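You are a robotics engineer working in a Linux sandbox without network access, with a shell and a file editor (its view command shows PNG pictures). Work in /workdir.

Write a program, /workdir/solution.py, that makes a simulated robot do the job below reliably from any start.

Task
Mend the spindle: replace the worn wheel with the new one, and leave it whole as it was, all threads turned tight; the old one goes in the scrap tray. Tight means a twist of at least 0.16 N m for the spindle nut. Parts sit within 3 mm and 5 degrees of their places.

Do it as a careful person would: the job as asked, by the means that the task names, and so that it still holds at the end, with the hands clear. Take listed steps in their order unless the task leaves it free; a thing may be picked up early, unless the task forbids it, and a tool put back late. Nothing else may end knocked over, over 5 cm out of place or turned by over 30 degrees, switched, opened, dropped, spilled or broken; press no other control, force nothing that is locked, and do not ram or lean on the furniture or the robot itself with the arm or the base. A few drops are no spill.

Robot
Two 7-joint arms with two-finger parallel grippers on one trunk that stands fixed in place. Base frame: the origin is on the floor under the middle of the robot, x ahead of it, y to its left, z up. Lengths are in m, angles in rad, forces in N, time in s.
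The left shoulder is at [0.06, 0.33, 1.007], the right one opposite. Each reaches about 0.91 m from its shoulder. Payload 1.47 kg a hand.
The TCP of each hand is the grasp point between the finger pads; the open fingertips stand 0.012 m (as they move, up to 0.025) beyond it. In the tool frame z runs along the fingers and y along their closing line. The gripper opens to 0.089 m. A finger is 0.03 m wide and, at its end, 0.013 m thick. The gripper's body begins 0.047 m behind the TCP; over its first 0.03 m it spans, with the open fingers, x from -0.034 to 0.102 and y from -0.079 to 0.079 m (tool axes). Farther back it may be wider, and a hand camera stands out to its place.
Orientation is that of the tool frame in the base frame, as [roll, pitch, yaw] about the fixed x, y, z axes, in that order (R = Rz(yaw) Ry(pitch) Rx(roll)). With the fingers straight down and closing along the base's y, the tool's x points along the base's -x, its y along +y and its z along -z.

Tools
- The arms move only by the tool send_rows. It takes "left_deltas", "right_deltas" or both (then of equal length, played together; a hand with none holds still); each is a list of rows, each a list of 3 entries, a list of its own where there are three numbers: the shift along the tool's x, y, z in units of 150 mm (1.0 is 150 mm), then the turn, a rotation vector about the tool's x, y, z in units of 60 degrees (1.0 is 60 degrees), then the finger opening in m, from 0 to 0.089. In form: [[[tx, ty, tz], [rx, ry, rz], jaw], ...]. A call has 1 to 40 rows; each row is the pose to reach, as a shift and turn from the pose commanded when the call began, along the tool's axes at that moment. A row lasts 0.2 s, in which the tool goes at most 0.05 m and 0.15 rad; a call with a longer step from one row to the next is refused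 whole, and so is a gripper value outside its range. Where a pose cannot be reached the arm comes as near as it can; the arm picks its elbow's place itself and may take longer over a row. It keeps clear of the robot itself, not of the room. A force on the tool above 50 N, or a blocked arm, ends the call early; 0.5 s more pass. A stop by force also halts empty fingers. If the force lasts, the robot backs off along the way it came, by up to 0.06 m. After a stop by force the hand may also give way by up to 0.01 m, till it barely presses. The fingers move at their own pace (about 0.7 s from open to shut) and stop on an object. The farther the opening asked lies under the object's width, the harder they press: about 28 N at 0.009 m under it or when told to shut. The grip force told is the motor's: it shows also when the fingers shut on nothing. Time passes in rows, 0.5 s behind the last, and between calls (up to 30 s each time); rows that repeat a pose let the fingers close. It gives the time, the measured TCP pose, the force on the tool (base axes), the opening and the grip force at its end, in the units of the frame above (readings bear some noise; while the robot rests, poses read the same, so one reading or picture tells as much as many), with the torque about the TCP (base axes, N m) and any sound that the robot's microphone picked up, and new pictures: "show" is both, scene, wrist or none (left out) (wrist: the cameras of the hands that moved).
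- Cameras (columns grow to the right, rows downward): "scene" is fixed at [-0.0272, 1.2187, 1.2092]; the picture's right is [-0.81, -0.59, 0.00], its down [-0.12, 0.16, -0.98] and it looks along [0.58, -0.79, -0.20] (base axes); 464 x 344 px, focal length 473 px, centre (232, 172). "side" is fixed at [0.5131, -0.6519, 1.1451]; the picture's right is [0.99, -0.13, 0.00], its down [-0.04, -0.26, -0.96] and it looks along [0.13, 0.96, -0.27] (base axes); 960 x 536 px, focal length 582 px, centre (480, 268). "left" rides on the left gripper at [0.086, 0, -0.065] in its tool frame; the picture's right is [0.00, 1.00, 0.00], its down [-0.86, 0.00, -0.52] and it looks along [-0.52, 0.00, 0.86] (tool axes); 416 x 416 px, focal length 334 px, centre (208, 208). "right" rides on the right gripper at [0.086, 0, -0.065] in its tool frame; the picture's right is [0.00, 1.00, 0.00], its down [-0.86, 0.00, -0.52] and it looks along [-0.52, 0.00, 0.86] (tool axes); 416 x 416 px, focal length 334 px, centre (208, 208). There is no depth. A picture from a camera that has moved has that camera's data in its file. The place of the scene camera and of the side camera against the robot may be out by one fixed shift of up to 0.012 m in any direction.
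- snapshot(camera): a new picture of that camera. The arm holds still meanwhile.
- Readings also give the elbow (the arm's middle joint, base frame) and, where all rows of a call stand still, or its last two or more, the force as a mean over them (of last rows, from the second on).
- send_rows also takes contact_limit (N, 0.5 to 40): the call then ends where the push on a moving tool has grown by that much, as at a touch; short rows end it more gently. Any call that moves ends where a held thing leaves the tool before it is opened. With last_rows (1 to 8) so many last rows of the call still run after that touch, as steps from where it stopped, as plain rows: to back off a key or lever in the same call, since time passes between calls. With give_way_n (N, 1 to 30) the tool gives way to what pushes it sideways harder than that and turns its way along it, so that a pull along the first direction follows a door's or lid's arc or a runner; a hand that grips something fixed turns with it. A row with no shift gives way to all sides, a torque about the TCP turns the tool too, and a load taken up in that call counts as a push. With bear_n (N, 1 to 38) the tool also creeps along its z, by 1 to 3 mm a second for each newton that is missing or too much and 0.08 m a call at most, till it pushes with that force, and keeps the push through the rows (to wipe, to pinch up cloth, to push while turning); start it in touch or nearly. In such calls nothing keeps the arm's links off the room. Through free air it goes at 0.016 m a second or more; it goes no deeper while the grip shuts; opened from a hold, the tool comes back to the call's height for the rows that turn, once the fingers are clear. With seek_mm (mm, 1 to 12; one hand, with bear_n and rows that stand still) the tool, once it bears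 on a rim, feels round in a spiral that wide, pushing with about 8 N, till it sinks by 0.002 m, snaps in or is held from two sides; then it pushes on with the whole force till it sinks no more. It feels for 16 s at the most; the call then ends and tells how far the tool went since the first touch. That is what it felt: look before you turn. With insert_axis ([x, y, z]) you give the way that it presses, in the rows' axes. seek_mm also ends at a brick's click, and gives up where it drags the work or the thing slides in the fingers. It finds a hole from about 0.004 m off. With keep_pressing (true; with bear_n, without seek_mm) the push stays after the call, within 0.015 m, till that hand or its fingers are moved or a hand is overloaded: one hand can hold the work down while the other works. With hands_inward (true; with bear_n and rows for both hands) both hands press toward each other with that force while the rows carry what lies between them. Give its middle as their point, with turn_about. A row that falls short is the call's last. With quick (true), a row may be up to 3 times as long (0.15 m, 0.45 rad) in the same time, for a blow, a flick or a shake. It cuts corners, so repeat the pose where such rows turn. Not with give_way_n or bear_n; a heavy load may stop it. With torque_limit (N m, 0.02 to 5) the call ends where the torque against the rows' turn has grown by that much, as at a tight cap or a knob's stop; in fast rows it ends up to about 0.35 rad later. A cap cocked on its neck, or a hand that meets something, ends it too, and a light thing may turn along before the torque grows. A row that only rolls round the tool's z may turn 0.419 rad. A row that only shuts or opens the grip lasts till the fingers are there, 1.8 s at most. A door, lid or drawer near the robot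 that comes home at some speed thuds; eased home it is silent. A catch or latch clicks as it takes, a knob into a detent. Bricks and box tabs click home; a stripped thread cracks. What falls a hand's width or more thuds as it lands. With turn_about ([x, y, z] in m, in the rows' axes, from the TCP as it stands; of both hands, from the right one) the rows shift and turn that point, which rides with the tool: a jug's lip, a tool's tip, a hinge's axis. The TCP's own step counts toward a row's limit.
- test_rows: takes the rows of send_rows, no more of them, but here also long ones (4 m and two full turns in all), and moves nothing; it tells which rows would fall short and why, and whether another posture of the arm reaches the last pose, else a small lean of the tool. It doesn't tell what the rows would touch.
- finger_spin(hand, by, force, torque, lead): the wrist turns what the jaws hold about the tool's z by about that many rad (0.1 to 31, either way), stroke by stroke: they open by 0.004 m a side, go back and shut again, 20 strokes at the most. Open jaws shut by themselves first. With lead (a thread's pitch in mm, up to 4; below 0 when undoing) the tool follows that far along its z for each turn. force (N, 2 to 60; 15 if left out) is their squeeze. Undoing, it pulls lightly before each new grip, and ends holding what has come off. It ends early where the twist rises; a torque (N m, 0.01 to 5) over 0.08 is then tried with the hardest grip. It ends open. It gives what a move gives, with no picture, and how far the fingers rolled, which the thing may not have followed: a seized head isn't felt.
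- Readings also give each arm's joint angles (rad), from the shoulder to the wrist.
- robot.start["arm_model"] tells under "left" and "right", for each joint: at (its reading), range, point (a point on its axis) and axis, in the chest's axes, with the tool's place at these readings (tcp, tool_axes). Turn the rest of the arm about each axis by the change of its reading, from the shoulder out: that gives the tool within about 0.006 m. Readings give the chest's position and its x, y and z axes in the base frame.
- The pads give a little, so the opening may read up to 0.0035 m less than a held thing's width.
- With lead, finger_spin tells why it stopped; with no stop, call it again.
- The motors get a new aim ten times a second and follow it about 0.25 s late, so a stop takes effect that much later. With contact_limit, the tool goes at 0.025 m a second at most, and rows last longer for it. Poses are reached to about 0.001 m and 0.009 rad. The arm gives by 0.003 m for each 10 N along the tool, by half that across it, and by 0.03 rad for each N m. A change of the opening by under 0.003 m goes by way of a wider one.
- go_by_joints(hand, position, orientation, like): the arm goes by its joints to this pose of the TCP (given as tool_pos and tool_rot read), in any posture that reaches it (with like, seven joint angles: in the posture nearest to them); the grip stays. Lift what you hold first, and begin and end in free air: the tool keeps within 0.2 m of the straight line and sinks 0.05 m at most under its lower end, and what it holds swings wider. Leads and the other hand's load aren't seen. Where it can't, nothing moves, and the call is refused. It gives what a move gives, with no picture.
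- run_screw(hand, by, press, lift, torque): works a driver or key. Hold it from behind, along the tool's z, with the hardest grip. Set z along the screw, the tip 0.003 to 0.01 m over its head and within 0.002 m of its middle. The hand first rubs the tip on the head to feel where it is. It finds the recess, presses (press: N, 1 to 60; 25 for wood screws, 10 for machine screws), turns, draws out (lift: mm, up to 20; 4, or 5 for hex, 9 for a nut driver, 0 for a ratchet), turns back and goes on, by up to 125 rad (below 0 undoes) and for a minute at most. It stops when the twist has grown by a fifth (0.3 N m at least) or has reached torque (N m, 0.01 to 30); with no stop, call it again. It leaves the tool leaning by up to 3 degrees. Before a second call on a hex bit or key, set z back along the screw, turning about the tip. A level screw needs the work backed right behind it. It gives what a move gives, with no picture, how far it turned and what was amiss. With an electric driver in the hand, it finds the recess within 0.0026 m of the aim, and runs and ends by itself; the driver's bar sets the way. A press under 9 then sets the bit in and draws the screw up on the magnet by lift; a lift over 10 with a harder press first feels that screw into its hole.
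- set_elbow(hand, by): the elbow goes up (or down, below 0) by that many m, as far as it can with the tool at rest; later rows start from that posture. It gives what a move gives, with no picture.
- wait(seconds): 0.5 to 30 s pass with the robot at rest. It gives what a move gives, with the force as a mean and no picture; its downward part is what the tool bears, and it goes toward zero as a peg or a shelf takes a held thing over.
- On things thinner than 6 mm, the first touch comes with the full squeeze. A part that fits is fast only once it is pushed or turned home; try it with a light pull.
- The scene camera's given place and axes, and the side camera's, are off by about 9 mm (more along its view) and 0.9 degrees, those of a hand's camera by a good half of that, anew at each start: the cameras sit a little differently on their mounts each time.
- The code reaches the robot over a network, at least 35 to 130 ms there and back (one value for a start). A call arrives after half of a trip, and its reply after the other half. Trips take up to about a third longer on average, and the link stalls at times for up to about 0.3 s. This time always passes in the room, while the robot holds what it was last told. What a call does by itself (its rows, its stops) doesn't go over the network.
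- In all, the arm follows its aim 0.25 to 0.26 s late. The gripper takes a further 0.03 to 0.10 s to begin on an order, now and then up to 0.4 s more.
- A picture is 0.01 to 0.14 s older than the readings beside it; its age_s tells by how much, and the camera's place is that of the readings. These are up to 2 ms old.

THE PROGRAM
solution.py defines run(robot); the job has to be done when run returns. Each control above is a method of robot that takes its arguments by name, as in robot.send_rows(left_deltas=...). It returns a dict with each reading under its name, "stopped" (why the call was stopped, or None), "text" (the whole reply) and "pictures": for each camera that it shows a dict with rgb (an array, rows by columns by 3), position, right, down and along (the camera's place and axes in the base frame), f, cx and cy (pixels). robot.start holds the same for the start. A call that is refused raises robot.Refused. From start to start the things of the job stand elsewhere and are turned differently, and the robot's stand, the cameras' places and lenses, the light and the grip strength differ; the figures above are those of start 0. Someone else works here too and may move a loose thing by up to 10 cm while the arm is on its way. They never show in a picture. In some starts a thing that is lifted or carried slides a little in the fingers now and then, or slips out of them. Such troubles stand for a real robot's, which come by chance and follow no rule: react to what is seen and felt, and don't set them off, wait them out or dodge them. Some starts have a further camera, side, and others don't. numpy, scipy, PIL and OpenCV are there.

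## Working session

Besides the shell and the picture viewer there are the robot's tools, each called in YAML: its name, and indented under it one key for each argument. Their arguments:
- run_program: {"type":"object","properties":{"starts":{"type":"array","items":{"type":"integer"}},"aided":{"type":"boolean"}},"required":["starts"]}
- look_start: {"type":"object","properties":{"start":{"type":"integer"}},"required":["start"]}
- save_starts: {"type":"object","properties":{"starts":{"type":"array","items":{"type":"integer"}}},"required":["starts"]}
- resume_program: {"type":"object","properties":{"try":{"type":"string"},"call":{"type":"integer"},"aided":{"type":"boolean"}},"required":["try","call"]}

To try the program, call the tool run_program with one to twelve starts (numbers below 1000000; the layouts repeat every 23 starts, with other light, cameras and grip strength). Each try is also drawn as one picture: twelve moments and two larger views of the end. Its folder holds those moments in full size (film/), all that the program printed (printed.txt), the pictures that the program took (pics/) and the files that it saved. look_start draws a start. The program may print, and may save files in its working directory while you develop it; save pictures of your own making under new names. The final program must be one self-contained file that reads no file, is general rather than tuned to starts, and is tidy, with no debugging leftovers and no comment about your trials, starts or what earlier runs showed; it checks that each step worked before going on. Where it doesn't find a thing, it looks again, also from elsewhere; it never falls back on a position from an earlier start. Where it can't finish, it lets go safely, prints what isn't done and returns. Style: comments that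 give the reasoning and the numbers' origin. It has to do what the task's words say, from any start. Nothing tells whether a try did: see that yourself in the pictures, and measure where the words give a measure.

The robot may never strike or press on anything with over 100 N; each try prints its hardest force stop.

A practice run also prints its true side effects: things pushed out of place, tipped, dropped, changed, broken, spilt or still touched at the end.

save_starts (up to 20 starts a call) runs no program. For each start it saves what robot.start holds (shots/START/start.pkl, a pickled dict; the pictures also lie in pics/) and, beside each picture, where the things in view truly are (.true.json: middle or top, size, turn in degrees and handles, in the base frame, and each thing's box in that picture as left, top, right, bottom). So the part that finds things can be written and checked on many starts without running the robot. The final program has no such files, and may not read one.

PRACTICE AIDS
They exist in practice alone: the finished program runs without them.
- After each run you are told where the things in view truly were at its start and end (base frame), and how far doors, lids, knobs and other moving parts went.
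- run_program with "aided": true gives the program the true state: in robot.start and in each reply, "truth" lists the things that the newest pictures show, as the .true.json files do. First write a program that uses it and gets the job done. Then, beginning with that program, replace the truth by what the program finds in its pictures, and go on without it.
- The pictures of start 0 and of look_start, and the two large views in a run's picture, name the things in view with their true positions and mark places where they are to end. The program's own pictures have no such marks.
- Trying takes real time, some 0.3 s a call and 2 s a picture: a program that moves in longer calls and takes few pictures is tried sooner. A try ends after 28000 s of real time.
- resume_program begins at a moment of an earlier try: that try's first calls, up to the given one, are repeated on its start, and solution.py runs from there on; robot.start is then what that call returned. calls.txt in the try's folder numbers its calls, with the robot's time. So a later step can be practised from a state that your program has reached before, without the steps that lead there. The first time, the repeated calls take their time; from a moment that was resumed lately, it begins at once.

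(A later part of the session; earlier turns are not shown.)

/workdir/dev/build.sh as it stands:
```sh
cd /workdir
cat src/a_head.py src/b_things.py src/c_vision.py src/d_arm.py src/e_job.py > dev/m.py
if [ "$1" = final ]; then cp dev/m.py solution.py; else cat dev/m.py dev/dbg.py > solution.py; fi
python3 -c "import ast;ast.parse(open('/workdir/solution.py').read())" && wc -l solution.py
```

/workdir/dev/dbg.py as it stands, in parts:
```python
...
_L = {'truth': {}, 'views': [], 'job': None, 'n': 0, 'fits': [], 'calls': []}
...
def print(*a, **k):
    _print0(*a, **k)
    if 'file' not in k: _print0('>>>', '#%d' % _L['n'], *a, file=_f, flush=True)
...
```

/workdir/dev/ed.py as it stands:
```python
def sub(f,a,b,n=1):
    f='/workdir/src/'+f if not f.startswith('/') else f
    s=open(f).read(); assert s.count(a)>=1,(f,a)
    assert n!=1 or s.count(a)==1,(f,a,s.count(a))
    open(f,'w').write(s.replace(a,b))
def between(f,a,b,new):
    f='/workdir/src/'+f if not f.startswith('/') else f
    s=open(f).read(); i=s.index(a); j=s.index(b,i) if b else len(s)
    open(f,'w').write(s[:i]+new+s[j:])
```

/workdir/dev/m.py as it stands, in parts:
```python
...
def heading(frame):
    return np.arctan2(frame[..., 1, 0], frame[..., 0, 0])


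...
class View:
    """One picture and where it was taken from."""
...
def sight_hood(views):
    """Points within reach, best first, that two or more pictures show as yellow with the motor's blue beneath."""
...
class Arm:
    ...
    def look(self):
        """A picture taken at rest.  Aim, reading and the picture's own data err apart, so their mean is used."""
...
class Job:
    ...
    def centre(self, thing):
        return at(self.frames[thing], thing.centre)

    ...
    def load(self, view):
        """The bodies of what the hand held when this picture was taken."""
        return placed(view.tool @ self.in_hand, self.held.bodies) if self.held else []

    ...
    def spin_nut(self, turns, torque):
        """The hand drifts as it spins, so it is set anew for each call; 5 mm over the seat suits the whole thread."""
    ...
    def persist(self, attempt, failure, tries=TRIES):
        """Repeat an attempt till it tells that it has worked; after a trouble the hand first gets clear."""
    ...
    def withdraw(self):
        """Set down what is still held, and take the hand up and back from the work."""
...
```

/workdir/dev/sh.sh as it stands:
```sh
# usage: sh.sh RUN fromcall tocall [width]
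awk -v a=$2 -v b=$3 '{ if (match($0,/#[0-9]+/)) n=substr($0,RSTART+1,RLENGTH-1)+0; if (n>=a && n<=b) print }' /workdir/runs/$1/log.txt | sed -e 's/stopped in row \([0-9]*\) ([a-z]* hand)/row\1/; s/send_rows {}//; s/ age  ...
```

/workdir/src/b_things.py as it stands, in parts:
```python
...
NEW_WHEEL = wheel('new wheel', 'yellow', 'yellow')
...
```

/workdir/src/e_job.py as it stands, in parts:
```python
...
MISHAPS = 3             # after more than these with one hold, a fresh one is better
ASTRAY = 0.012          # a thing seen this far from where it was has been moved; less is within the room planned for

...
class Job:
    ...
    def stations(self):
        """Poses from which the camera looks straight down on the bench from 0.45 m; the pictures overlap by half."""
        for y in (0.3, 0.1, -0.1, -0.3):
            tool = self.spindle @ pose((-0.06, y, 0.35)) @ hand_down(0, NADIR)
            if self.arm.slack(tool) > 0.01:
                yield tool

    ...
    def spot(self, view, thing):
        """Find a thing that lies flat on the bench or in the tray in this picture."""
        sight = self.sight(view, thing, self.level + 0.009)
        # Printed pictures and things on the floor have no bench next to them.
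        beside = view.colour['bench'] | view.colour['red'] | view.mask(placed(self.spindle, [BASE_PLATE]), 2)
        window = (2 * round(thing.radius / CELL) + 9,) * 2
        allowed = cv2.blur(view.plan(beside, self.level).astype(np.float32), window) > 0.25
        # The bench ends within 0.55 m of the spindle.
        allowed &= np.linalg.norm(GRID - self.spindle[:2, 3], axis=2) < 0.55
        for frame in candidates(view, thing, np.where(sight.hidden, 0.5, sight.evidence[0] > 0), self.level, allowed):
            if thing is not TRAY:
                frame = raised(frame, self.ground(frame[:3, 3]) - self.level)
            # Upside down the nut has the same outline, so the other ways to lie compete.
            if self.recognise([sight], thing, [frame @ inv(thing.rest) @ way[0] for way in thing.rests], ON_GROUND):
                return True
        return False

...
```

run_program:
  starts: [865157,121683,731345,394580,55745,914,219668,884254,709064,562716,481665,43933]
  aided: true

```text
start 865157: the program ran to its end; ended at 649 s after 262 calls; force stops 0; side effects: none; picture: runs/033_start865157/film.png
truly, at the start (base frame, m): backing flange middle [0.705, 0.25, 0.82], turned -90.0 degrees; sanding drum middle [0.705, 0.25, 0.834], turned -90.0 degrees; spacer middle [0.705, 0.25, 0.849], turned -90.0 degrees; new wheel middle [0.698, 0.395, 0.748], turned -24.0 degrees; clamp flange middle [0.705, 0.25, 0.876], turned -90.0 degrees; spindle nut middle [0.705, 0.25, 0.892], turned -90.0 degrees; dust hood middle [0.718, 0.25, 0.909], turned -90.0 degrees; worn wheel middle [0.705, 0.25, 0.863], turned -90.0 degrees; scrap top [0.645, -0.05, 0.744], turned -90.0 degrees
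truly, at the end (base frame, m): backing flange middle [0.705, 0.25, 0.82], turned -90.0 degrees; sanding drum middle [0.705, 0.25, 0.834], turned -90.0 degrees; spacer middle [0.705, 0.25, 0.849], turned -90.0 degrees; new wheel middle [0.705, 0.25, 0.863], turned -21.0 degrees; clamp flange middle [0.705, 0.25, 0.876], turned -89.0 degrees; spindle nut middle [0.705, 0.25, 0.892], turned -86.0 degrees; dust hood middle [0.718, 0.25, 0.909], turned -90.0 degrees; worn wheel middle [0.645, -0.049, 0.752], turned -87.0 degrees; scrap top [0.645, -0.05, 0.744], turned -90.0 degrees

start 121683: the program ran to its end; ended at 680 s after 276 calls; force stops 0; side effects: none; picture: runs/033_start121683/film.png
truly, at the start (base frame, m): backing flange middle [0.711, -0.286, 0.82], turned -135.0 degrees; sanding drum middle [0.711, -0.286, 0.834], turned -135.0 degrees; new wheel middle [0.882, -0.285, 0.748], turned -138.0 degrees; clamp flange middle [0.711, -0.286, 0.876], turned -135.0 degrees; spindle nut middle [0.711, -0.286, 0.892], turned -135.0 degrees; dust hood middle [0.72, -0.295, 0.909], turned -135.0 degrees; worn wheel middle [0.711, -0.286, 0.863], turned -135.0 degrees; scrap top [0.456, -0.456, 0.744], turned -135.0 degrees
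truly, at the end (base frame, m): backing flange middle [0.711, -0.286, 0.82], turned -135.0 degrees; sanding drum middle [0.711, -0.286, 0.834], turned -135.0 degrees; new wheel middle [0.711, -0.286, 0.863], turned -146.0 degrees; clamp flange middle [0.711, -0.286, 0.876], turned -132.0 degrees; spindle nut middle [0.711, -0.286, 0.892], turned 48.0 degrees; dust hood middle [0.72, -0.295, 0.909], turned -135.0 degrees; worn wheel middle [0.457, -0.456, 0.752], turned -99.0 degrees; scrap top [0.456, -0.456, 0.744], turned -135.0 degrees

start 731345: the program ran to its end; ended at 660 s after 266 calls; force stops 0; side effects: none; picture: runs/033_start731345/film.png
truly, at the start (base frame, m): backing flange middle [0.705, 0.2, 0.82], turned -90.0 degrees; sanding drum middle [0.705, 0.2, 0.834], turned -90.0 degrees; spacer middle [0.705, 0.2, 0.849], turned -90.0 degrees; new wheel middle [0.671, 0.435, 0.748], turned -62.0 degrees; clamp flange middle [0.705, 0.2, 0.876], turned -90.0 degrees; spindle nut middle [0.705, 0.2, 0.892], turned -90.0 degrees; dust hood middle [0.718, 0.2, 0.909], turned -90.0 degrees; worn wheel middle [0.705, 0.2, 0.863], turned -90.0 degrees; scrap top [0.645, -0.1, 0.744], turned -90.0 degrees
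truly, at the end (base frame, m): backing flange middle [0.705, 0.2, 0.82], turned -90.0 degrees; sanding drum middle [0.705, 0.2, 0.834], turned -90.0 degrees; spacer middle [0.705, 0.2, 0.849], turned -90.0 degrees; new wheel middle [0.705, 0.2, 0.863], turned -57.0 degrees; clamp flange middle [0.705, 0.2, 0.876], turned -90.0 degrees; spindle nut middle [0.705, 0.2, 0.892], turned -88.0 degrees; dust hood middle [0.718, 0.2, 0.909], turned -90.0 degrees; worn wheel middle [0.645, -0.1, 0.752], turned -124.0 degrees; scrap top [0.646, -0.101, 0.744], turned -90.0 degrees

start 394580: the program ran to its end; ended at 689 s after 287 calls; force stops 0; side effects: none; picture: runs/033_start394580/film.png
truly, at the start (base frame, m): backing flange middle [0.705, 0.2, 0.82], turned -90.0 degrees; sanding drum middle [0.705, 0.2, 0.834], turned -90.0 degrees; spacer middle [0.705, 0.2, 0.849], turned -90.0 degrees; new wheel middle [0.774, 0.328, 0.748], turned 131.0 degrees; clamp flange middle [0.705, 0.2, 0.876], turned -90.0 degrees; spindle nut middle [0.705, 0.2, 0.892], turned -90.0 degrees; dust hood middle [0.718, 0.2, 0.909], turned -90.0 degrees; worn wheel middle [0.705, 0.2, 0.863], turned -90.0 degrees; scrap top [0.645, -0.1, 0.744], turned -90.0 degrees
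truly, at the end (base frame, m): backing flange middle [0.705, 0.2, 0.82], turned -90.0 degrees; sanding drum middle [0.705, 0.2, 0.834], turned -90.0 degrees; spacer middle [0.705, 0.2, 0.849], turned -90.0 degrees; new wheel middle [0.705, 0.2, 0.863], turned 173.0 degrees; clamp flange middle [0.705, 0.2, 0.876], turned -102.0 degrees; spindle nut middle [0.705, 0.2, 0.892], turned -89.0 degrees; dust hood middle [0.718, 0.2, 0.909], turned -90.0 degrees; worn wheel middle [0.646, -0.101, 0.752], turned -93.0 degrees; scrap top [0.645, -0.1, 0.744], turned -90.0 degrees
Trying again: the new wheel has slid in the fingers.
Trying again: the fingers did not shut across the spindle nut.

start 55745: the program ran to its end; ended at 673 s after 277 calls; force stops 0; side effects: none; picture: runs/033_start55745/film.png
truly, at the start (base frame, m): backing flange middle [0.705, 0.2, 0.82], turned -90.0 degrees; sanding drum middle [0.705, 0.2, 0.834], turned -90.0 degrees; spacer middle [0.705, 0.2, 0.849], turned -90.0 degrees; new wheel middle [0.683, 0.343, 0.748], turned 145.0 degrees; clamp flange middle [0.705, 0.2, 0.876], turned -90.0 degrees; spindle nut middle [0.705, 0.2, 0.892], turned -90.0 degrees; dust hood middle [0.718, 0.2, 0.909], turned -90.0 degrees; worn wheel middle [0.705, 0.2, 0.863], turned -90.0 degrees; scrap top [0.645, -0.1, 0.744], turned -90.0 degrees
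truly, at the end (base frame, m): backing flange middle [0.705, 0.2, 0.82], turned -90.0 degrees; sanding drum middle [0.705, 0.2, 0.834], turned -90.0 degrees; spacer middle [0.705, 0.2, 0.849], turned -90.0 degrees; new wheel middle [0.705, 0.2, 0.863], turned -179.0 degrees; clamp flange middle [0.705, 0.2, 0.876], turned -87.0 degrees; spindle nut middle [0.705, 0.2, 0.892], turned -90.0 degrees; dust hood middle [0.718, 0.2, 0.909], turned -90.0 degrees; worn wheel middle [0.646, -0.101, 0.752], turned -132.0 degrees; scrap top [0.645, -0.1, 0.744], turned -90.0 degrees
Trying again: the spindle nut slipped out of the fingers.

start 914: the program ran to its end; ended at 678 s after 267 calls; force stops 0; side effects: none; picture: runs/033_start914/film.png
truly, at the start (base frame, m): backing flange middle [0.705, 0.2, 0.82], turned -90.0 degrees; sanding drum middle [0.705, 0.2, 0.834], turned -90.0 degrees; new wheel middle [0.612, 0.408, 0.748], turned 44.0 degrees; clamp flange middle [0.705, 0.2, 0.876], turned -90.0 degrees; spindle nut middle [0.705, 0.2, 0.892], turned -90.0 degrees; dust hood middle [0.718, 0.2, 0.909], turned -90.0 degrees; worn wheel middle [0.705, 0.2, 0.863], turned -90.0 degrees; scrap top [0.645, -0.1, 0.744], turned -90.0 degrees
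truly, at the end (base frame, m): backing flange middle [0.705, 0.2, 0.82], turned -90.0 degrees; sanding drum middle [0.705, 0.2, 0.834], turned -90.0 degrees; new wheel middle [0.705, 0.2, 0.863], turned 43.0 degrees; clamp flange middle [0.705, 0.2, 0.876], turned -90.0 degrees; spindle nut middle [0.705, 0.2, 0.892], turned -84.0 degrees; dust hood middle [0.718, 0.2, 0.909], turned -90.0 degrees; worn wheel middle [0.646, -0.102, 0.752], turned -129.0 degrees; scrap top [0.645, -0.1, 0.744], turned -90.0 degrees

start 219668: the program ran to its end; ended at 668 s after 267 calls; force stops 0; side effects: none; picture: runs/033_start219668/film.png
truly, at the start (base frame, m): backing flange middle [0.705, 0.2, 0.82], turned -90.0 degrees; sanding drum middle [0.705, 0.2, 0.834], turned -90.0 degrees; spacer middle [0.705, 0.2, 0.849], turned -90.0 degrees; new wheel middle [0.732, 0.376, 0.748], turned 71.0 degrees; clamp flange middle [0.705, 0.2, 0.876], turned -90.0 degrees; spindle nut middle [0.705, 0.2, 0.892], turned -90.0 degrees; dust hood middle [0.718, 0.2, 0.909], turned -90.0 degrees; worn wheel middle [0.705, 0.2, 0.863], turned -90.0 degrees; scrap top [0.645, -0.1, 0.744], turned -90.0 degrees
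truly, at the end (base frame, m): backing flange middle [0.705, 0.2, 0.82], turned -90.0 degrees; sanding drum middle [0.705, 0.2, 0.834], turned -90.0 degrees; spacer middle [0.705, 0.2, 0.849], turned -90.0 degrees; new wheel middle [0.705, 0.2, 0.863], turned 71.0 degrees; clamp flange middle [0.705, 0.2, 0.876], turned -92.0 degrees; spindle nut middle [0.705, 0.2, 0.892], turned -89.0 degrees; dust hood middle [0.718, 0.2, 0.909], turned -90.0 degrees; worn wheel middle [0.646, -0.1, 0.752], turned -125.0 degrees; scrap top [0.645, -0.1, 0.744], turned -90.0 degrees

start 884254: the program ran to its end; ended at 681 s after 268 calls; force stops 0; side effects: none; picture: runs/033_start884254/film.png
truly, at the start (base frame, m): backing flange middle [0.705, 0.2, 0.82], turned -90.0 degrees; sanding drum middle [0.705, 0.2, 0.834], turned -90.0 degrees; spacer middle [0.705, 0.2, 0.849], turned -90.0 degrees; new wheel middle [0.597, 0.427, 0.748], turned 162.0 degrees; clamp flange middle [0.705, 0.2, 0.876], turned -90.0 degrees; spindle nut middle [0.705, 0.2, 0.892], turned -90.0 degrees; dust hood middle [0.718, 0.2, 0.909], turned -90.0 degrees; worn wheel middle [0.705, 0.2, 0.863], turned -90.0 degrees; scrap top [0.645, -0.1, 0.744], turned -90.0 degrees
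truly, at the end (base frame, m): backing flange middle [0.705, 0.2, 0.82], turned -90.0 degrees; sanding drum middle [0.705, 0.2, 0.834], turned -90.0 degrees; spacer middle [0.705, 0.2, 0.849], turned -90.0 degrees; new wheel middle [0.705, 0.2, 0.863], turned 161.0 degrees; clamp flange middle [0.705, 0.2, 0.876], turned -90.0 degrees; spindle nut middle [0.705, 0.2, 0.892], turned -89.0 degrees; dust hood middle [0.718, 0.2, 0.909], turned -90.0 degrees; worn wheel middle [0.646, -0.101, 0.752], turned -92.0 degrees; scrap top [0.645, -0.1, 0.744], turned -90.0 degrees

start 709064: the program ran to its end; ended at 692 s after 282 calls; force stops 0; side effects: none; picture: runs/033_start709064/film.png
truly, at the start (base frame, m): backing flange middle [0.705, 0.2, 0.82], turned -90.0 degrees; sanding drum middle [0.705, 0.2, 0.834], turned -90.0 degrees; new wheel middle [0.657, 0.435, 0.748], turned -27.0 degrees; clamp flange middle [0.705, 0.2, 0.876], turned -90.0 degrees; spindle nut middle [0.705, 0.2, 0.892], turned -90.0 degrees; dust hood middle [0.718, 0.2, 0.909], turned -90.0 degrees; worn wheel middle [0.705, 0.2, 0.863], turned -90.0 degrees; scrap top [0.645, -0.1, 0.744], turned -90.0 degrees
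truly, at the end (base frame, m): backing flange middle [0.705, 0.2, 0.82], turned -90.0 degrees; sanding drum middle [0.705, 0.2, 0.834], turned -90.0 degrees; new wheel middle [0.705, 0.2, 0.863], turned -26.0 degrees; clamp flange middle [0.705, 0.2, 0.876], turned -91.0 degrees; spindle nut middle [0.705, 0.2, 0.892], turned -85.0 degrees; dust hood middle [0.718, 0.2, 0.909], turned -90.0 degrees; worn wheel middle [0.646, -0.101, 0.752], turned -132.0 degrees; scrap top [0.645, -0.1, 0.744], turned -90.0 degrees
Trying again: the dust hood slipped out of the fingers.

start 562716: the program ran to its end; ended at 703 s after 306 calls; force stops 0; side effects: none; picture: runs/033_start562716/film.png
truly, at the start (base frame, m): backing flange middle [0.705, 0.2, 0.82], turned -90.0 degrees; sanding drum middle [0.705, 0.2, 0.834], turned -90.0 degrees; spacer middle [0.705, 0.2, 0.849], turned -90.0 degrees; new wheel middle [0.57, 0.269, 0.748], turned -81.0 degrees; clamp flange middle [0.705, 0.2, 0.876], turned -90.0 degrees; spindle nut middle [0.705, 0.2, 0.892], turned -90.0 degrees; dust hood middle [0.718, 0.2, 0.909], turned -90.0 degrees; worn wheel middle [0.705, 0.2, 0.863], turned -90.0 degrees; scrap top [0.645, -0.1, 0.744], turned -90.0 degrees
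truly, at the end (base frame, m): backing flange middle [0.705, 0.2, 0.82], turned -90.0 degrees; sanding drum middle [0.705, 0.2, 0.834], turned -90.0 degrees; spacer middle [0.705, 0.2, 0.849], turned -90.0 degrees; new wheel middle [0.705, 0.2, 0.863], turned -81.0 degrees; clamp flange middle [0.705, 0.2, 0.876], turned -96.0 degrees; spindle nut middle [0.705, 0.2, 0.892], turned -87.0 degrees; dust hood middle [0.718, 0.2, 0.909], turned -90.0 degrees; worn wheel middle [0.646, -0.1, 0.752], turned -94.0 degrees; scrap top [0.645, -0.1, 0.744], turned -90.0 degrees
Trying again: the dust hood does not snap into the column.
Trying again: the dust hood has slid in the fingers.
Setting it down for a new grip: the grip on the dust hood does not serve where it is to go.

start 481665: the program ran to its end; ended at 695 s after 272 calls; force stops 0; side effects: none; picture: runs/033_start481665/film.png
truly, at the start (base frame, m): backing flange middle [0.705, 0.25, 0.82], turned -90.0 degrees; sanding drum middle [0.705, 0.25, 0.834], turned -90.0 degrees; spacer middle [0.705, 0.25, 0.849], turned -90.0 degrees; new wheel middle [0.657, 0.113, 0.748], turned -159.0 degrees; clamp flange middle [0.705, 0.25, 0.876], turned -90.0 degrees; spindle nut middle [0.705, 0.25, 0.892], turned -90.0 degrees; dust hood middle [0.718, 0.25, 0.909], turned -90.0 degrees; worn wheel middle [0.705, 0.25, 0.863], turned -90.0 degrees; scrap top [0.645, -0.05, 0.744], turned -90.0 degrees
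truly, at the end (base frame, m): backing flange middle [0.705, 0.25, 0.82], turned -90.0 degrees; sanding drum middle [0.705, 0.25, 0.834], turned -90.0 degrees; spacer middle [0.705, 0.25, 0.849], turned -90.0 degrees; new wheel middle [0.705, 0.25, 0.863], turned 166.0 degrees; clamp flange middle [0.705, 0.25, 0.876], turned -165.0 degrees; spindle nut middle [0.705, 0.25, 0.892], turned -99.0 degrees; dust hood middle [0.718, 0.25, 0.909], turned -90.0 degrees; worn wheel middle [0.645, -0.049, 0.752], turned -90.0 degrees; scrap top [0.645, -0.05, 0.744], turned -90.0 degrees

start 43933: the program ran to its end; ended at 871 s after 482 calls; force stops 0; side effects: rh nut on the floor; picture: runs/033_start43933/film.png
truly, at the start (base frame, m): backing flange middle [0.705, 0.25, 0.82], turned -90.0 degrees; sanding drum middle [0.705, 0.25, 0.834], turned -90.0 degrees; spacer middle [0.705, 0.25, 0.849], turned -90.0 degrees; new wheel middle [0.629, 0.395, 0.748], turned 121.0 degrees; clamp flange middle [0.705, 0.25, 0.876], turned -90.0 degrees; spindle nut middle [0.705, 0.25, 0.892], turned -90.0 degrees; dust hood middle [0.718, 0.25, 0.909], turned -90.0 degrees; worn wheel middle [0.705, 0.25, 0.863], turned -90.0 degrees; scrap top [0.645, -0.05, 0.744], turned -90.0 degrees
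truly, at the end (base frame, m): backing flange middle [0.705, 0.25, 0.82], turned -90.0 degrees; sanding drum middle [0.705, 0.25, 0.834], turned -90.0 degrees; spacer middle [0.705, 0.25, 0.849], turned -90.0 degrees; new wheel middle [0.705, 0.25, 0.863], turned 110.0 degrees; clamp flange middle [0.705, 0.25, 0.876], turned -167.0 degrees; spindle nut middle [0.268, 0.377, 0.01], turned -157.0 degrees; dust hood middle [0.652, 0.545, 0.755], turned -26.0 degrees; worn wheel middle [0.644, -0.051, 0.752], turned -91.0 degrees; scrap top [0.645, -0.05, 0.744], turned -90.0 degrees
Trying again: the fingers did not shut across the new wheel.
Trying again: the spindle nut slipped out of the fingers.
Setting it down for a new grip: the grip on the spindle nut does not serve where it is to go.
Trying again: the spindle nut slipped out of the fingers.
Stopped: the spindle nut is nowhere to be seen.
Not done: put on the spindle nut; tighten the spindle nut; put on the dust hood; leave the worn wheel in the tray.
```

```bash
cd /workdir && bash dev/sh.sh 033_start43933 225 330 200 | grep -v "^$" | cut -c1-200 | head -50
```

```text
 #244 recognise nut True 4 [0.97, 0.45, 0.46] (([ -61. , -169.7, 16.8]), 'err [ 0.1 0.2 -0.1] true [0.644, 0.08, 0.756] tilt 90/90.3', 'bench')
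#244 take_up ['nut', 'spindle']
 grip ('yaw -100 lean 20 camdown', 'w', 0.032, 'cost 1.2')
 #249 recognise nut True 1 [0.89] (([ -61.2, -169.8, 16.5]), 'err [-0.2 0.1 -0.4] true [0.644, 0.08, 0.756] tilt 90/90.7', 'bench')
#253 put_on_shaft []
>>> #253 Setting it down for a new grip: the grip on the nut does not serve where it is to go.
#253 put_on_bench []
 REFUSED go_by_joints it found no way there; nothing moved
 REFUSED go_by_joints it found no way there; nothing moved
 #260 [0.6783, 0.3938, 0.9479] 0.0 [0.0, 0.3, 0.4] ['heard: thud']
>>> #260 Trying again: the nut slipped out of the fingers.
 #261 [0.6781, 0.3937, 0.9476] 0.0 [-0.6, -0.7, -1.0] ['heard: thud, thud', 'row1: the held thing left the tool; the commanded pose is now the measured one']
#263 search ['nut']
 #284 recognise nut False 4 [0.0, 0.0, 0.0, 0.0, 0.0, 0.0] err [-268. -377. 0.] true [0.268, 0.377, 0.01] tilt 180/0.0
 #320 recognise nut False 4 [0.44, 0.22, 0.43, 0.32, 0.41, 0.3] err [-268. -377. 0.] true [0.268, 0.377, 0.01] tilt 180/0.0
```

```bash
cd /workdir && bash dev/sh.sh 033_start562716 240 275 260 | head -24; echo; for r in runs/0{24,25,28,31,33}_start*; do awk -v r=$(basename $r) '/put_on_column/{c=1;next} c&&/hold dust/{h=$0; sub(/.*rot/,"rot",h); sub(/true.*tilt/,"t",h); sub(/age.*/,"",h)} c&&/gap/{g=$2; getline n; if(g>3){print r,h,"gap",g; if(match(n,/first touch: \[[^]]*\]/)) print "     ", substr(n,RSTART,RLENGTH), (n~/snap/?"snap":"")}; c=0; N++} END{}' $r/log.txt; done | sed 's/  */ /g'; cat runs/0{24,25,28,31,33}_start*/log.txt | grep -c put_on_column
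```

```text
#241 put_on_column []
 #247 hold hood True [0.94, 0.3, 0.87, 0.23, 0.33, 0.75, 0.37, 0.89, 0.25, 0.37, 0.91, 0.31, 0.43, 0.3, 0.32] [-3.5 0.5 29.1] rot [ 4.9 -8.5 -59.1] err [-0.1 0.9 -1.4] true [0.718, 0.2, 0.94] tilt 0/0.7
 #249 [0.7414, 0.2013, 0.9518] 0.028 [0.3, -0.2, -0.1] ['row3: touch']
 gap 11.1
 #250 send_rows {'bear_n': 12, 'seek_mm': 3} [0.7379, 0.2052, 0.9446] 0.028 [0.3, 1.1, 0.7] ['the left tool went since the first touch: [-0.0031, 0.0034, -0.006]', 'row3: it sank and bears again, or is held from two sides; the commanded pose is now the measure
 gap 3.9
 gap 3.7
>>> #252 Trying again: the hood does not snap into the column.
#254 put_on_column []
 #257 hold hood True [0.9, 0.32, 0.64, 0.23, 0.37, 0.67, 0.3, 0.65, 0.33, 0.39, 0.9, 0.27, 0.68, 0.21, 0.31] [-2.7 0.2 29. ] rot [ 0.4 -1.4 -60.7] err [ 0.5 1. -0.5] true [0.719, 0.198, 0.938] tilt 8/8.1
>>> #257 Trying again: the hood has slid in the fingers.
#259 put_on_column []
>>> #259 Setting it down for a new grip: the grip on the hood does not serve where it is to go.
#259 put_on_bench []
 #264 hold hood True [0.89, 0.91, 0.76, 0.22, 0.27, 0.91, 0.37, 0.67, 0.22, 0.33, 0.91, 0.66, 0.78, 0.21, 0.28] [-2.9 0. 29.2] rot [ -0.7 -1.1 -60.9] err [-0.3 0.8 -0.1] true [0.684, 0.398, 0.926] tilt 16/15.7
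 bare True [-11.3 217.7 24.5]
 #267 hold hood True [0.91, 0.54, 0.72, 0.22, 0.26, 0.98, 0.3, 0.62, 0.22, 0.3, 0.91, 0.38, 0.7, 0.24, 0.27] [-3.2 0.5 29.4] rot [ 0. -1.4 -60.4] err [-0.5 0.5 -1.9] true [0.684, 0.397, 0.792] tilt 17/16.1
 #269 [0.6927, 0.4101, 0.7931] 0.028 [-0.5, 0.7, 0.8] ['row5: touch']
 #273 spot hood True [0.94, 0.15, 0.25] err [-0.3 0.4 -0.1] true [0.686, 0.398, 0.755] tilt 17/16.5
 lowered at tilt 16 yaw 2 lean 17
#273 take_up ['hood', 'spindle']
 grip ('yaw 1 lean 23', 'w', 0.028, 'cost 0.2')

024_start42 rot [ 4.9 -8.7 -60. ] err [ 0.7 1. -0.9] t 0/0.6 gap 9.5
 first touch: [-0.0002, 0.0011, -0.0092] snap
024_start51 rot [-2.2 -4.3 60. ] err [-0.1 0.5 -0. ] t 1/0.3 gap 7.7
 first touch: [-0.0008, 0.0001, -0.0009] snap
024_start9 rot [ 4.2 -7.8 -62.2] err [1.1 0.6 0. ] t 1/1.7 gap 9.9
 first touch: [-0.0001, 0.0008, -0.0009] snap
025_start12 rot [ 2.1 -4.1 -60.1] err [ 0.7 0.4 -1.6] t 1/0.7 gap 6.6
 first touch: [0.0, 0.0005, -0.0007] snap
025_start14 rot [ 4.3 -9.5 -59. ] err [-1.1 1.5 -3.1] t 0/0.8 gap 7.8
 first touch: [-0.003, 0.003, -0.0058] 
025_start14 rot [ 4.3 -9. -60.2] err [ 0.4 0.7 -2.5] t 0/1.1 gap 8.5
 first touch: [-0.0003, 0.0007, -0.0009] snap
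025_start4 rot [ 4.7 -9.3 -59.3] err [-0.1 0.8 -1.7] t 0/0.6 gap 9.7
 first touch: [0.0001, 0.0002, -0.0008] snap
025_start48 rot [ 4.9 -8.9 -59.8] err [ 0.5 -0.5 -2.1] t 0/0.4 gap 7.1
 first touch: [0.0001, 0.0002, -0.0008] snap
025_start50 rot [ 4.8 -9.2 -59.3] err [-0.9 0.6 -3. ] t 0/0.3 gap 9.5
 first touch: [-0.0025, 0.0026, -0.011] snap
028_start11 rot [ 4.7 -8.6 -58.7] err [ 1.7 0.8 -1.3] t 0/0.5 gap 9.0
 first touch: [-0.0005, -0.0003, -0.0088] snap
028_start16 rot [ 4.5 -8.2 -58.7] err [-0.4 0.1 -1.7] t 1/1.1 gap 9.2
 first touch: [-0.0006, 0.0005, -0.0091] snap
028_start18 rot [ 4.9 -8.7 -59.3] err [-0.7 0.8 -0.1] t 0/0.5 gap 7.6
 first touch: [0.0001, 0.0004, -0.0008] snap
028_start20 rot [ 4.3 -8.4 -59.2] err [-0.5 0.3 -0.9] t 0/1.1 gap 8.2
 first touch: [-0.0002, 0.0006, -0.0009] snap
028_start28 rot [-2.1 -3.6 59. ] err [-1. 0.3 -1.9] t 1/1.1 gap 8.4
 first touch: [-0.0006, -0.0002, -0.001] snap
028_start6 rot [ 0. -50. -0.1] err [-0.2 -0.1 0.2] t 0/0.1 gap 8.9
 first touch: [-0.0001, -0.0003, -0.0007] snap
028_start9 rot [ 4.1 -8.2 -56.2] err [ 1.3 0.3 -0. ] t 1/1.2 gap 9.9
 first touch: [-0.0002, 0.0005, -0.0089] snap
031_start0 rot [ 2.5 -3.9 -59.5] err [-0.3 0.8 0.6] t 1/0.7 gap 9.3
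 first touch: [-0.0007, -0.0002, -0.001] snap
031_start0 rot [ 2.4 -3.7 -60. ] err [-0.7 -0.4 0.4] t 1/0.9 gap 11.0
 first touch: [-0.0015, -0.0006, -0.0107] snap
031_start1 rot [ 4. -8.1 -59.4] err [-1.1 0.8 -1.3] t 0/1.4 gap 9.9
 first touch: [0.0, 0.0008, -0.0009] snap
031_start1 rot [ 4.8 -8.1 -59. ] err [ 0.4 1.6 -0.5] t 1/1.0 gap 7.7
 first touch: [-0.0001, 0.0005, -0.0008] snap
031_start1 rot [ 4.7 -8.7 -58.9] err [-0.3 1.4 -1. ] t 0/0.5 gap 8.6
 first touch: [-0.0006, 0.0008, -0.0092] snap
031_start13 rot [-1.8 -4.1 59.5] err [-0. 0.3 -1.2] t 0/1.0 gap 5.9
 first touch: [-0.0003, -0.0004, -0.0008] snap
031_start13 rot [-20.5 -12. 118.6] err [0.4 0. 0.1] t 0/0.4 gap 9.6
 first touch: [-0.0004, 0.0, -0.0008] snap
031_start17 rot [ 3.8 -8.3 -56.2] err [ 0.3 -0.5 -0.4] t 4/3.1 gap 9.1
 first touch: [-0.0001, 0.0004, -0.0007] snap
031_start19 rot [ 5. -8.9 -59. ] err [ 0.1 0.5 -1.9] t 0/0.1 gap 8.9
 first touch: [-0.0009, 0.0009, -0.0099] snap
031_start19 rot [ 4.8 -8.3 -59.2] err [-0.6 0.3 -2.6] t 0/0.8 gap 8.1
 first touch: [-0.0003, 0.0003, -0.0088] snap
031_start2 rot [ 5.9 -8.8 -75.3] err [ 0.9 0.1 -2.6] t 0/0.8 gap 10.7
 first touch: [-0.0001, 0.0006, -0.0008] snap
031_start2 rot [ 5.3 -9.5 -59.5] err [-0.2 0.5 -3. ] t 1/0.4 gap 7.4
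 first touch: [0.0, 0.0003, -0.0008] snap
031_start3 rot [ 2.6 -4.8 -56.6] err [ 0.1 0.6 -0.7] t 0/0.2 gap 3.4
031_start3 rot [ 2.4 -4.1 -58.9] err [-0.5 1.3 -1. ] t 0/0.5 gap 10.1
 first touch: [-0.001, 0.0004, -0.0097] snap
031_start5 rot [-2.3 -4.8 59.5] err [-1.3 -0.1 -1.2] t 0/0.5 gap 9.1
 first touch: [-0.0053, 0.0005, -0.0062] 
031_start5 rot [-2.2 -4.4 59.2] err [-1.4 0.3 -1.2] t 0/0.6 gap 10.0
 first touch: [-0.0014, 0.0002, -0.0105] snap
031_start6 rot [ 1.9 -4.1 -59.5] err [-2. 0.3 -1.7] t 0/0.7 gap 9.6
 first touch: [0.0, 0.0004, -0.0088] snap
031_start6 rot [ 1.8 -4.1 -59.4] err [-0.6 0.8 -1.8] t 0/1.0 gap 9.2
 first touch: [0.0, 0.0004, -0.0083] snap
031_start7 rot [ 4.7 -8.5 -59.3] err [ 0.4 0.8 -1. ] t 0/0.8 gap 9.2
 first touch: [-0.0006, -0.0006, -0.009] snap
033_start121683 rot [-2.5 -4.1 59.6] err [ 0.1 -0.4 -1.2] t 0/0.5 gap 7.6
 first touch: [-0.0005, -0.0002, -0.0007] snap
033_start219668 rot [ 5.1 -8.8 -59.7] err [-0.4 0.4 -0.8] t 0/0.3 gap 8.4
 first touch: [-0.0006, 0.0004, -0.0088] snap
033_start394580 rot [ 4.1 -8.4 -58.7] err [ 0.3 -0.7 -2. ] t 0/1.1 gap 9.3
 first touch: [-0.0005, 0.0003, -0.0091] snap
033_start481665 rot [ 1.8 -3.8 -59.5] err [-0.9 0.7 0.2] t 0/0.9 gap 9.4
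 first touch: [-0.0001, -0.0003, -0.0007] snap
033_start55745 rot [ 3.8 -8.3 -55.7] err [ 0.3 0.5 -2.5] t 1/1.3 gap 9.7
 first touch: [-0.0008, 0.0005, -0.0097] snap
033_start562716 rot [ 4.9 -8.5 -59.1] err [-0.1 0.9 -1.4] t 0/0.7 gap 11.1
 first touch: [-0.0031, 0.0034, -0.006] 
033_start562716 rot [ 4.7 -8.4 -59.1] err [-0.6 0.9 -1.3] t 0/0.7 gap 8.6
 first touch: [-0.0004, 0.0005, -0.0093] snap
033_start709064 rot [ 4.8 -8.6 -59.4] err [ 0.8 0.5 -1.7] t 1/0.5 gap 8.7
 first touch: [-0.0002, 0.0003, -0.0087] snap
033_start731345 rot [ 4.6 -8.4 -59.1] err [-0.5 -0.1 -1.6] t 0/0.8 gap 9.8
 first touch: [-0.0002, 0.0005, -0.0085] snap
033_start865157 rot [ 2. -4.1 -59.4] err [ 0.1 1.4 -0.1] t 0/0.6 gap 5.5
 first touch: [-0.0002, 0.0002, -0.0009] snap
033_start914 rot [ 5.1 -8.4 -59.5] err [-0.8 0.6 -0.4] t 1/0.7 gap 8.1
 first touch: [-0.0002, 0.0002, -0.0083] snap
85
```

```bash
cd /workdir && python3 - <<'E'
import pickle,glob,collections,re
C=collections.Counter()
for f in sorted(glob.glob('runs/03[3]_*/data.pkl')+glob.glob('runs/02[458]_*/data.pkl')):
    D=pickle.load(open(f,'rb')); S=[c for c in D['calls'] if c[1]=='finger_spin' and c[2]['by']>0]
    if S:
        t=' | '.join(x for x in S[-1][4].split('\n') if x.strip() and not x.startswith(('left_','right_','clock','chest','left joints','right joints')))
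        C[re.sub(r'-?\d+\.\d+','#',t)]+=1; last=t
for k,v in C.items(): print(v,k)
print(last)
E
```

```text
10 fingers rolled: # | strokes: 7 | stopped: the twist at the wrist rose to the torque asked for
30 fingers rolled: # | strokes: 6 | stopped: the twist at the wrist rose to the torque asked for
2 fingers rolled: # | strokes: 2 | stopped: the twist at the wrist rose to the torque asked for
fingers rolled: 11.729 | strokes: 6 | stopped: the twist at the wrist rose to the torque asked for
```

```bash
cd /workdir && grep finger_spin runs/033_start865157/calls.txt | tail -2; cat > solution.py <<'E'
def run(robot):
    def nut():
        t=[q for q in robot.snapshot(camera='left')['truth'] if q['name']=='spindle nut']
        return [(q['centre'], q.get('turned', q.get('turn'))) for q in t]
    print('before', nut())
    for by,tq in ((1,0.17),(1,0.2),(-1,0.16),(-1,0.2),(-1,0.3),(-1,0.5)):
        r=robot.finger_spin(hand='left',by=by,torque=tq,lead=1.25*by)
        print(by,tq,[x for x in r['text'].split('\n') if x.startswith(('stopped','fingers'))],nut())
E
```

```text
219 544.2 s finger_spin
224 597.3 s finger_spin
```

resume_program:
  try: "033_start865157"
  call: 224
  aided: true

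```text
start 865157: the program ran to its end; ended at 598 s after 13 calls; force stops 5, the hardest at 64 N; side effects: none; picture: runs/034_start865157/film.png
truly, at the start (base frame, m): backing flange middle [0.705, 0.25, 0.82], turned -90.0 degrees; sanding drum middle [0.705, 0.25, 0.834], turned -90.0 degrees; spacer middle [0.705, 0.25, 0.849], turned -90.0 degrees; new wheel middle [0.698, 0.395, 0.748], turned -24.0 degrees; clamp flange middle [0.705, 0.25, 0.876], turned -90.0 degrees; spindle nut middle [0.705, 0.25, 0.892], turned -90.0 degrees; dust hood middle [0.718, 0.25, 0.909], turned -90.0 degrees; worn wheel middle [0.705, 0.25, 0.863], turned -90.0 degrees; scrap top [0.645, -0.05, 0.744], turned -90.0 degrees
truly, at the end (base frame, m): backing flange middle [0.705, 0.25, 0.82], turned -89.0 degrees; sanding drum middle [0.705, 0.25, 0.834], turned -89.0 degrees; spacer middle [0.705, 0.25, 0.849], turned -89.0 degrees; new wheel middle [0.705, 0.361, 0.748], turned 169.0 degrees; clamp flange middle [0.705, 0.25, 0.876], turned -79.0 degrees; spindle nut middle [0.705, 0.25, 0.897], turned -20.0 degrees; dust hood middle [0.651, 0.539, 0.755], turned -25.0 degrees; worn wheel middle [0.705, 0.25, 0.863], turned -75.0 degrees; scrap top [0.645, -0.05, 0.744], turned -90.0 degrees; leaflet middle [0.994, 0.378, 0.873], turned -104.0 degrees; scrap tray middle [0.645, -0.05, 0.755], turned -90.0 degrees
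before [([0.705, 0.25, 0.896], None)]
1 0.17 ['fingers rolled: 0.995'] [([0.705, 0.25, 0.896], None)]
1 0.2 ['fingers rolled: 0.995'] [([0.705, 0.25, 0.896], None)]
-1 0.16 ['fingers rolled: -0.995'] [([0.705, 0.25, 0.896], None)]
-1 0.2 ['fingers rolled: -0.995'] [([0.705, 0.25, 0.896], None)]
-1 0.3 ['fingers rolled: -0.995'] [([0.705, 0.25, 0.897], None)]
-1 0.5 ['fingers rolled: -0.995'] [([0.705, 0.25, 0.897], None)]
```

```bash
cd /workdir && python3 -c "
import json,glob
f=glob.glob('shots/0/**/*.true.json',recursive=True)+glob.glob('pics/**/*.true.json',recursive=True)+glob.glob('start0/pics/*.true.json'); print(f[0]); d=json.load(open(f[0])); print(d[0] if isinstance(d,list) else str(d)[:400])"
bash dev/build.sh && cat >> solution.py <<'E'

# ======== practice only: probes the tightened nut, then tightens it again
_t0 = Job.tighten
def _t(j):
    o = _t0(j)
    def nut():
        j.arm.look(); t = _L['truth']['spindle nut']; return {k: v for k, v in t.items() if k in ('centre',) or 'turn' in k or 'yaw' in k}
    print('tight', nut())
    for turns, tq in ((0.15, 0.17), (0.15, 0.22), (-0.15, 0.16), (-0.15, 0.2), (-0.15, 0.6)):
        r = j.spin_nut(turns, tq)
        print(turns, tq, [x[:70] for x in r.split('\n') if x.startswith(('stopped', 'fingers'))], nut())
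    return _t0(j)
Job.tighten = _t
E
```

```text
shots/0/pics/000_side.true.json
{'time_s': 0.0, 'things': [{'name': 'backing flange', 'centre': [0.705, 0.25, 0.82], 'size': [0.042, 0.042, 0.01], 'yaw': -90.0, 'tilt': 0, 'foot_top_z': [0.815, 0.825], 'box': [513, 312, 538, 319]}, {'name': 'sanding drum', 'centre': [0.705, 0.25, 0.834], 'size': [0.05, 0.05, 0.018], 'yaw': -90.0, 'tilt': 0, 'foot_top_z': [0.825, 0.843], 'box': [511, 296, 541, 314]}, {'name': 'spacer', 'centre': 
1886 solution.py
```

run_program:
  starts: [411263,813055]
  aided: true

```text
start 411263: the program ran to its end; ended at 977 s after 401 calls; force stops 0; side effects: none; picture: runs/035_start411263/film.png
truly, at the start (base frame, m): backing flange middle [0.705, 0.25, 0.82], turned -90.0 degrees; sanding drum middle [0.705, 0.25, 0.834], turned -90.0 degrees; spacer middle [0.705, 0.25, 0.849], turned -90.0 degrees; new wheel middle [0.629, 0.422, 0.748], turned 120.0 degrees; clamp flange middle [0.705, 0.25, 0.876], turned -90.0 degrees; spindle nut middle [0.705, 0.25, 0.892], turned -90.0 degrees; dust hood middle [0.718, 0.25, 0.909], turned -90.0 degrees; worn wheel middle [0.705, 0.25, 0.863], turned -90.0 degrees; scrap top [0.645, -0.05, 0.744], turned -90.0 degrees
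truly, at the end (base frame, m): backing flange middle [0.705, 0.25, 0.82], turned -90.0 degrees; sanding drum middle [0.705, 0.25, 0.834], turned -90.0 degrees; spacer middle [0.705, 0.25, 0.849], turned -90.0 degrees; new wheel middle [0.705, 0.25, 0.863], turned 118.0 degrees; clamp flange middle [0.705, 0.25, 0.876], turned -90.0 degrees; spindle nut middle [0.705, 0.25, 0.892], turned 78.0 degrees; dust hood middle [0.718, 0.25, 0.909], turned -90.0 degrees; worn wheel middle [0.645, -0.05, 0.752], turned -88.0 degrees; scrap top [0.646, -0.05, 0.744], turned -90.0 degrees
Trying again: the spindle nut slipped out of the fingers.
Setting it down for a new grip: the grip on the spindle nut does not serve where it is to go.
Setting it down for a new grip: the grip on the spindle nut does not serve where it is to go.
tight {'centre': [0.705, 0.25, 0.892], 'yaw': 79.0}
0.15 0.17 ['fingers rolled: 0.0', 'stopped: the twist at the wrist rose to the torque asked for'] {'centre': [0.705, 0.25, 0.892], 'yaw': 77.0}
0.15 0.22 ['fingers rolled: 0.0', 'stopped: the twist at the wrist rose to the torque asked for'] {'centre': [0.705, 0.25, 0.892], 'yaw': 77.0}
-0.15 0.16 ['fingers rolled: -0.017', 'stopped: the twist at the wrist rose to the torque asked for'] {'centre': [0.705, 0.25, 0.892], 'yaw': 78.0}
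-0.15 0.2 ['fingers rolled: -0.017', 'stopped: the twist at the wrist rose to the torque asked for'] {'centre': [0.705, 0.25, 0.892], 'yaw': 80.0}
-0.15 0.6 ['fingers rolled: -0.942'] {'centre': [0.705, 0.25, 0.892], 'yaw': 130.0}

start 813055: the program ran to its end; ended at 823 s after 328 calls; force stops 0; side effects: none; picture: runs/035_start813055/film.png
truly, at the start (base frame, m): backing flange middle [0.711, -0.286, 0.82], turned -135.0 degrees; sanding drum middle [0.711, -0.286, 0.834], turned -135.0 degrees; spacer middle [0.711, -0.286, 0.849], turned -135.0 degrees; new wheel middle [0.863, -0.062, 0.748], turned 102.0 degrees; clamp flange middle [0.711, -0.286, 0.876], turned -135.0 degrees; spindle nut middle [0.711, -0.286, 0.892], turned -135.0 degrees; dust hood middle [0.72, -0.295, 0.909], turned -135.0 degrees; worn wheel middle [0.711, -0.286, 0.863], turned -135.0 degrees; scrap top [0.456, -0.456, 0.744], turned -135.0 degrees; scrap tray middle [0.456, -0.456, 0.755], turned -135.0 degrees
truly, at the end (base frame, m): backing flange middle [0.711, -0.286, 0.82], turned -135.0 degrees; sanding drum middle [0.711, -0.286, 0.834], turned -135.0 degrees; spacer middle [0.711, -0.286, 0.849], turned -135.0 degrees; new wheel middle [0.711, -0.286, 0.863], turned 44.0 degrees; clamp flange middle [0.71, -0.286, 0.876], turned -135.0 degrees; spindle nut middle [0.711, -0.286, 0.892], turned 71.0 degrees; dust hood middle [0.72, -0.295, 0.909], turned -135.0 degrees; worn wheel middle [0.453, -0.455, 0.752], turned -179.0 degrees; scrap top [0.456, -0.456, 0.744], turned -135.0 degrees
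Trying again: the fingers did not shut across the spindle nut.
tight {'centre': [0.711, -0.286, 0.892], 'yaw': 68.0}
0.15 0.17 ['fingers rolled: 0.017', 'stopped: the twist at the wrist rose to the torque asked for'] {'centre': [0.711, -0.286, 0.892], 'yaw': 68.0}
0.15 0.22 ['fingers rolled: 0.017', 'stopped: the twist at the wrist rose to the torque asked for'] {'centre': [0.711, -0.286, 0.892], 'yaw': 71.0}
-0.15 0.16 ['fingers rolled: -0.017', 'stopped: the twist at the wrist rose to the torque asked for'] {'centre': [0.711, -0.286, 0.892], 'yaw': 68.0}
-0.15 0.2 ['fingers rolled: -0.017', 'stopped: the twist at the wrist rose to the torque asked for'] {'centre': [0.711, -0.286, 0.892], 'yaw': 68.0}
-0.15 0.6 ['fingers rolled: -0.942'] {'centre': [0.711, -0.286, 0.892], 'yaw': 115.0}
```

```bash
cd /workdir/dev && python3 - <<'E'
from ed import *
f='e_job.py'
sub(f,'# The bench ends within 0.55 m of the spindle.','# What lies over 0.55 m from the spindle is taken to belong to other work.')
sub(f,'the pictures overlap by half."""','0.2 m apart, the pictures overlap."""')
sub(f,'ASTRAY = 0.012          # a thing seen this far from where it was has been moved; less is within the room planned for','MOVED = 0.012           # a thing seen this far from where it was needs a new plan: it is the room kept round the hand')
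sub(f,'ASTRAY','MOVED',0)
E
cd .. && bash dev/build.sh final && awk 'length>120{print NR": "$0}' solution.py; grep -n -i "truth\|open(\|pickle\|start [0-9]\|trial\|debug\|layout\|_log" solution.py; grep -c "print(" solution.py; for r in runs/03[23]_*; do [ -f $r/pics/000_side.png ] && echo -n "S" || echo -n "-"; done; echo; python3 -c "import solution"; rm -rf __pycache__; md5sum solution.py
```

```text
1780 solution.py
1204:         """Poses from which the camera looks straight down on the bench from 0.45 m; 0.2 m apart, the pictures overlap."""
13
SSSSSSSSSSSSSSSSSSSSSSSS
5facaae2fd5e8c72f979c337671feda1  solution.py
```

```bash
cd /workdir && sed -i 's/on the bench from 0.45 m; 0.2 m apart, the pictures overlap./on the bench from 0.45 m, in pictures that overlap./' src/e_job.py && bash dev/build.sh final && awk 'length>120{print NR": "$0}' solution.py; grep -n "print(" solution.py | grep -v footprint; echo "runs without side:"; for r in runs/*_start*; do [ -f $r/pics/000_scene.png ] && [ ! -f $r/pics/000_side.png ] && echo -n "$(basename $r) "; done; echo; echo "shots without side:"; for r in shots/*; do [ -f $r/pics/000_side.png ] || echo -n "$r "; done; ls shots | wc -l; cd dev; cat > t_side.py <<'E'
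from off import *
import json
bad=0
for d in sorted(glob.glob('/workdir/runs/03[235]_*/pics'))+sorted(glob.glob('/workdir/shots/*/pics')):
    V={}
    for c in ('scene','side','left','right'):
        try: j=json.load(open(f'{d}/000_{c}.json'))
        except Exception: continue
        j['rgb']=np.array(Image.open(f'{d}/000_{c}.png').convert('RGB')); V[c]=View(j)
    s=int(d.split('/')[-2].split('start')[-1])%23
    out=[]
    for keys in (list(V),[k for k in V if k!='side']):
        P=list(sight_hood([V[k] for k in keys]))
        T=[(.72,-.295,.91)] if s in (5,13) else [(.718,.2,.91),(.718,.25,.91)]
        out.append([int(1000*min(np.linalg.norm(p-t) for t in T)) for p in P])
    print(s,out[0][:1],out[1],end='; ')
E
OMP_NUM_THREADS=1 python3 t_side.py
```

```text
1780 solution.py
1683:                print(f'Trying again: {trouble}.')
1702:            print(f'Setting it down for a new grip: {trouble}.')
1774:            print(f'Stopped: {reason}.')
1775:            print('Not done: ' + '; '.join(name for name, _ in steps[number:]) + '.')
1780:        print(f'The hand is not clear: {reason}.')
runs without side:

shots without side:
23
8 [28] [28, 140, 294]; 7 [29] [25, 165, 327]; 11 [28] [71, 88, 220]; 5 [38] [32]; 0 [34] [34, 108, 230]; 3 [24] [39, 119, 101]; 1 [26] [28, 139, 195]; 9 [28] [37, 183, 129]; 4 [16] [34, 131, 292]; 10 [20] [22, 136, 298]; 6 [27] [27, 137, 167]; 2 [22] [22, 155, 138]; 13 [27] [27, 141, 194]; 18 [29] [29, 262, 161]; 15 [18] [18, 157, 147]; 3 [24] [39, 119, 101]; 22 [26] [26, 146, 152]; 16 [24] [34, 127, 175]; 21 [22] [22, 139]; 20 [24] [24, 139, 148]; 14 [21] [28, 139, 274]; 12 [26] [17, 145, 295]; 19 [22] [50, 102, 252]; 17 [27] [28, 146, 146]; 0 [29] [26, 176, 137]; 5 [11] [22, 245, 269]; 0 [27] [42, 112, 346]; 1 [24] [24, 143, 349];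 10 [27] [25, 270, 156]; 11 [24] [40, 117]; 12 [36] [45, 102, 195]; 13 [22] [23, 162, 209]; 14 [24] [37, 158, 170]; 15 [28] [28, 140, 295]; 16 [14] [33, 145, 154]; 17 [24] [31, 147, 300]; 18 [32] [39, 191, 213]; 19 [14] [27, 163, 137]; 2 [14] [14, 147, 141]; 20 [14] [27, 130, 280]; 21 [23] [23, 788, 913]; 22 [29] [34, 118, 293]; 3 [31] [31, 141, 298]; 4 [27] [27, 135, 234]; 5 [33] [33, 135, 222]; 6 [14] [24, 139, 318]; 7 [16] [22, 137, 284]; 8 [25] [25, 147, 228]; 9 [22] [22, 167, 298]; 
```

```bash
cd /workdir && bash dev/build.sh && cat >> solution.py <<'E'

# ======== practice only: survey without the side camera, in some starts without the scene camera as well
def _run0(robot):
    P = robot.start['pictures']; hard = P['scene']['position'][1] < 0 or int(abs(P['scene']['position'][0]) * 1e4) % 2 == 0
    P.pop('side', None)
    if hard: P.pop('scene')
    print('cameras', list(P))
    j = Job(robot); j.persist(j.survey, 'survey', 3)
    print('spindle', np.round(j.spindle[:3, 3] * 1000, 1), round(math.degrees(heading(j.spindle)), 1), 'wheel', np.round(j.centre(NEW_WHEEL) * 1000))
    j.withdraw()
E
```

```text
1886 solution.py
```

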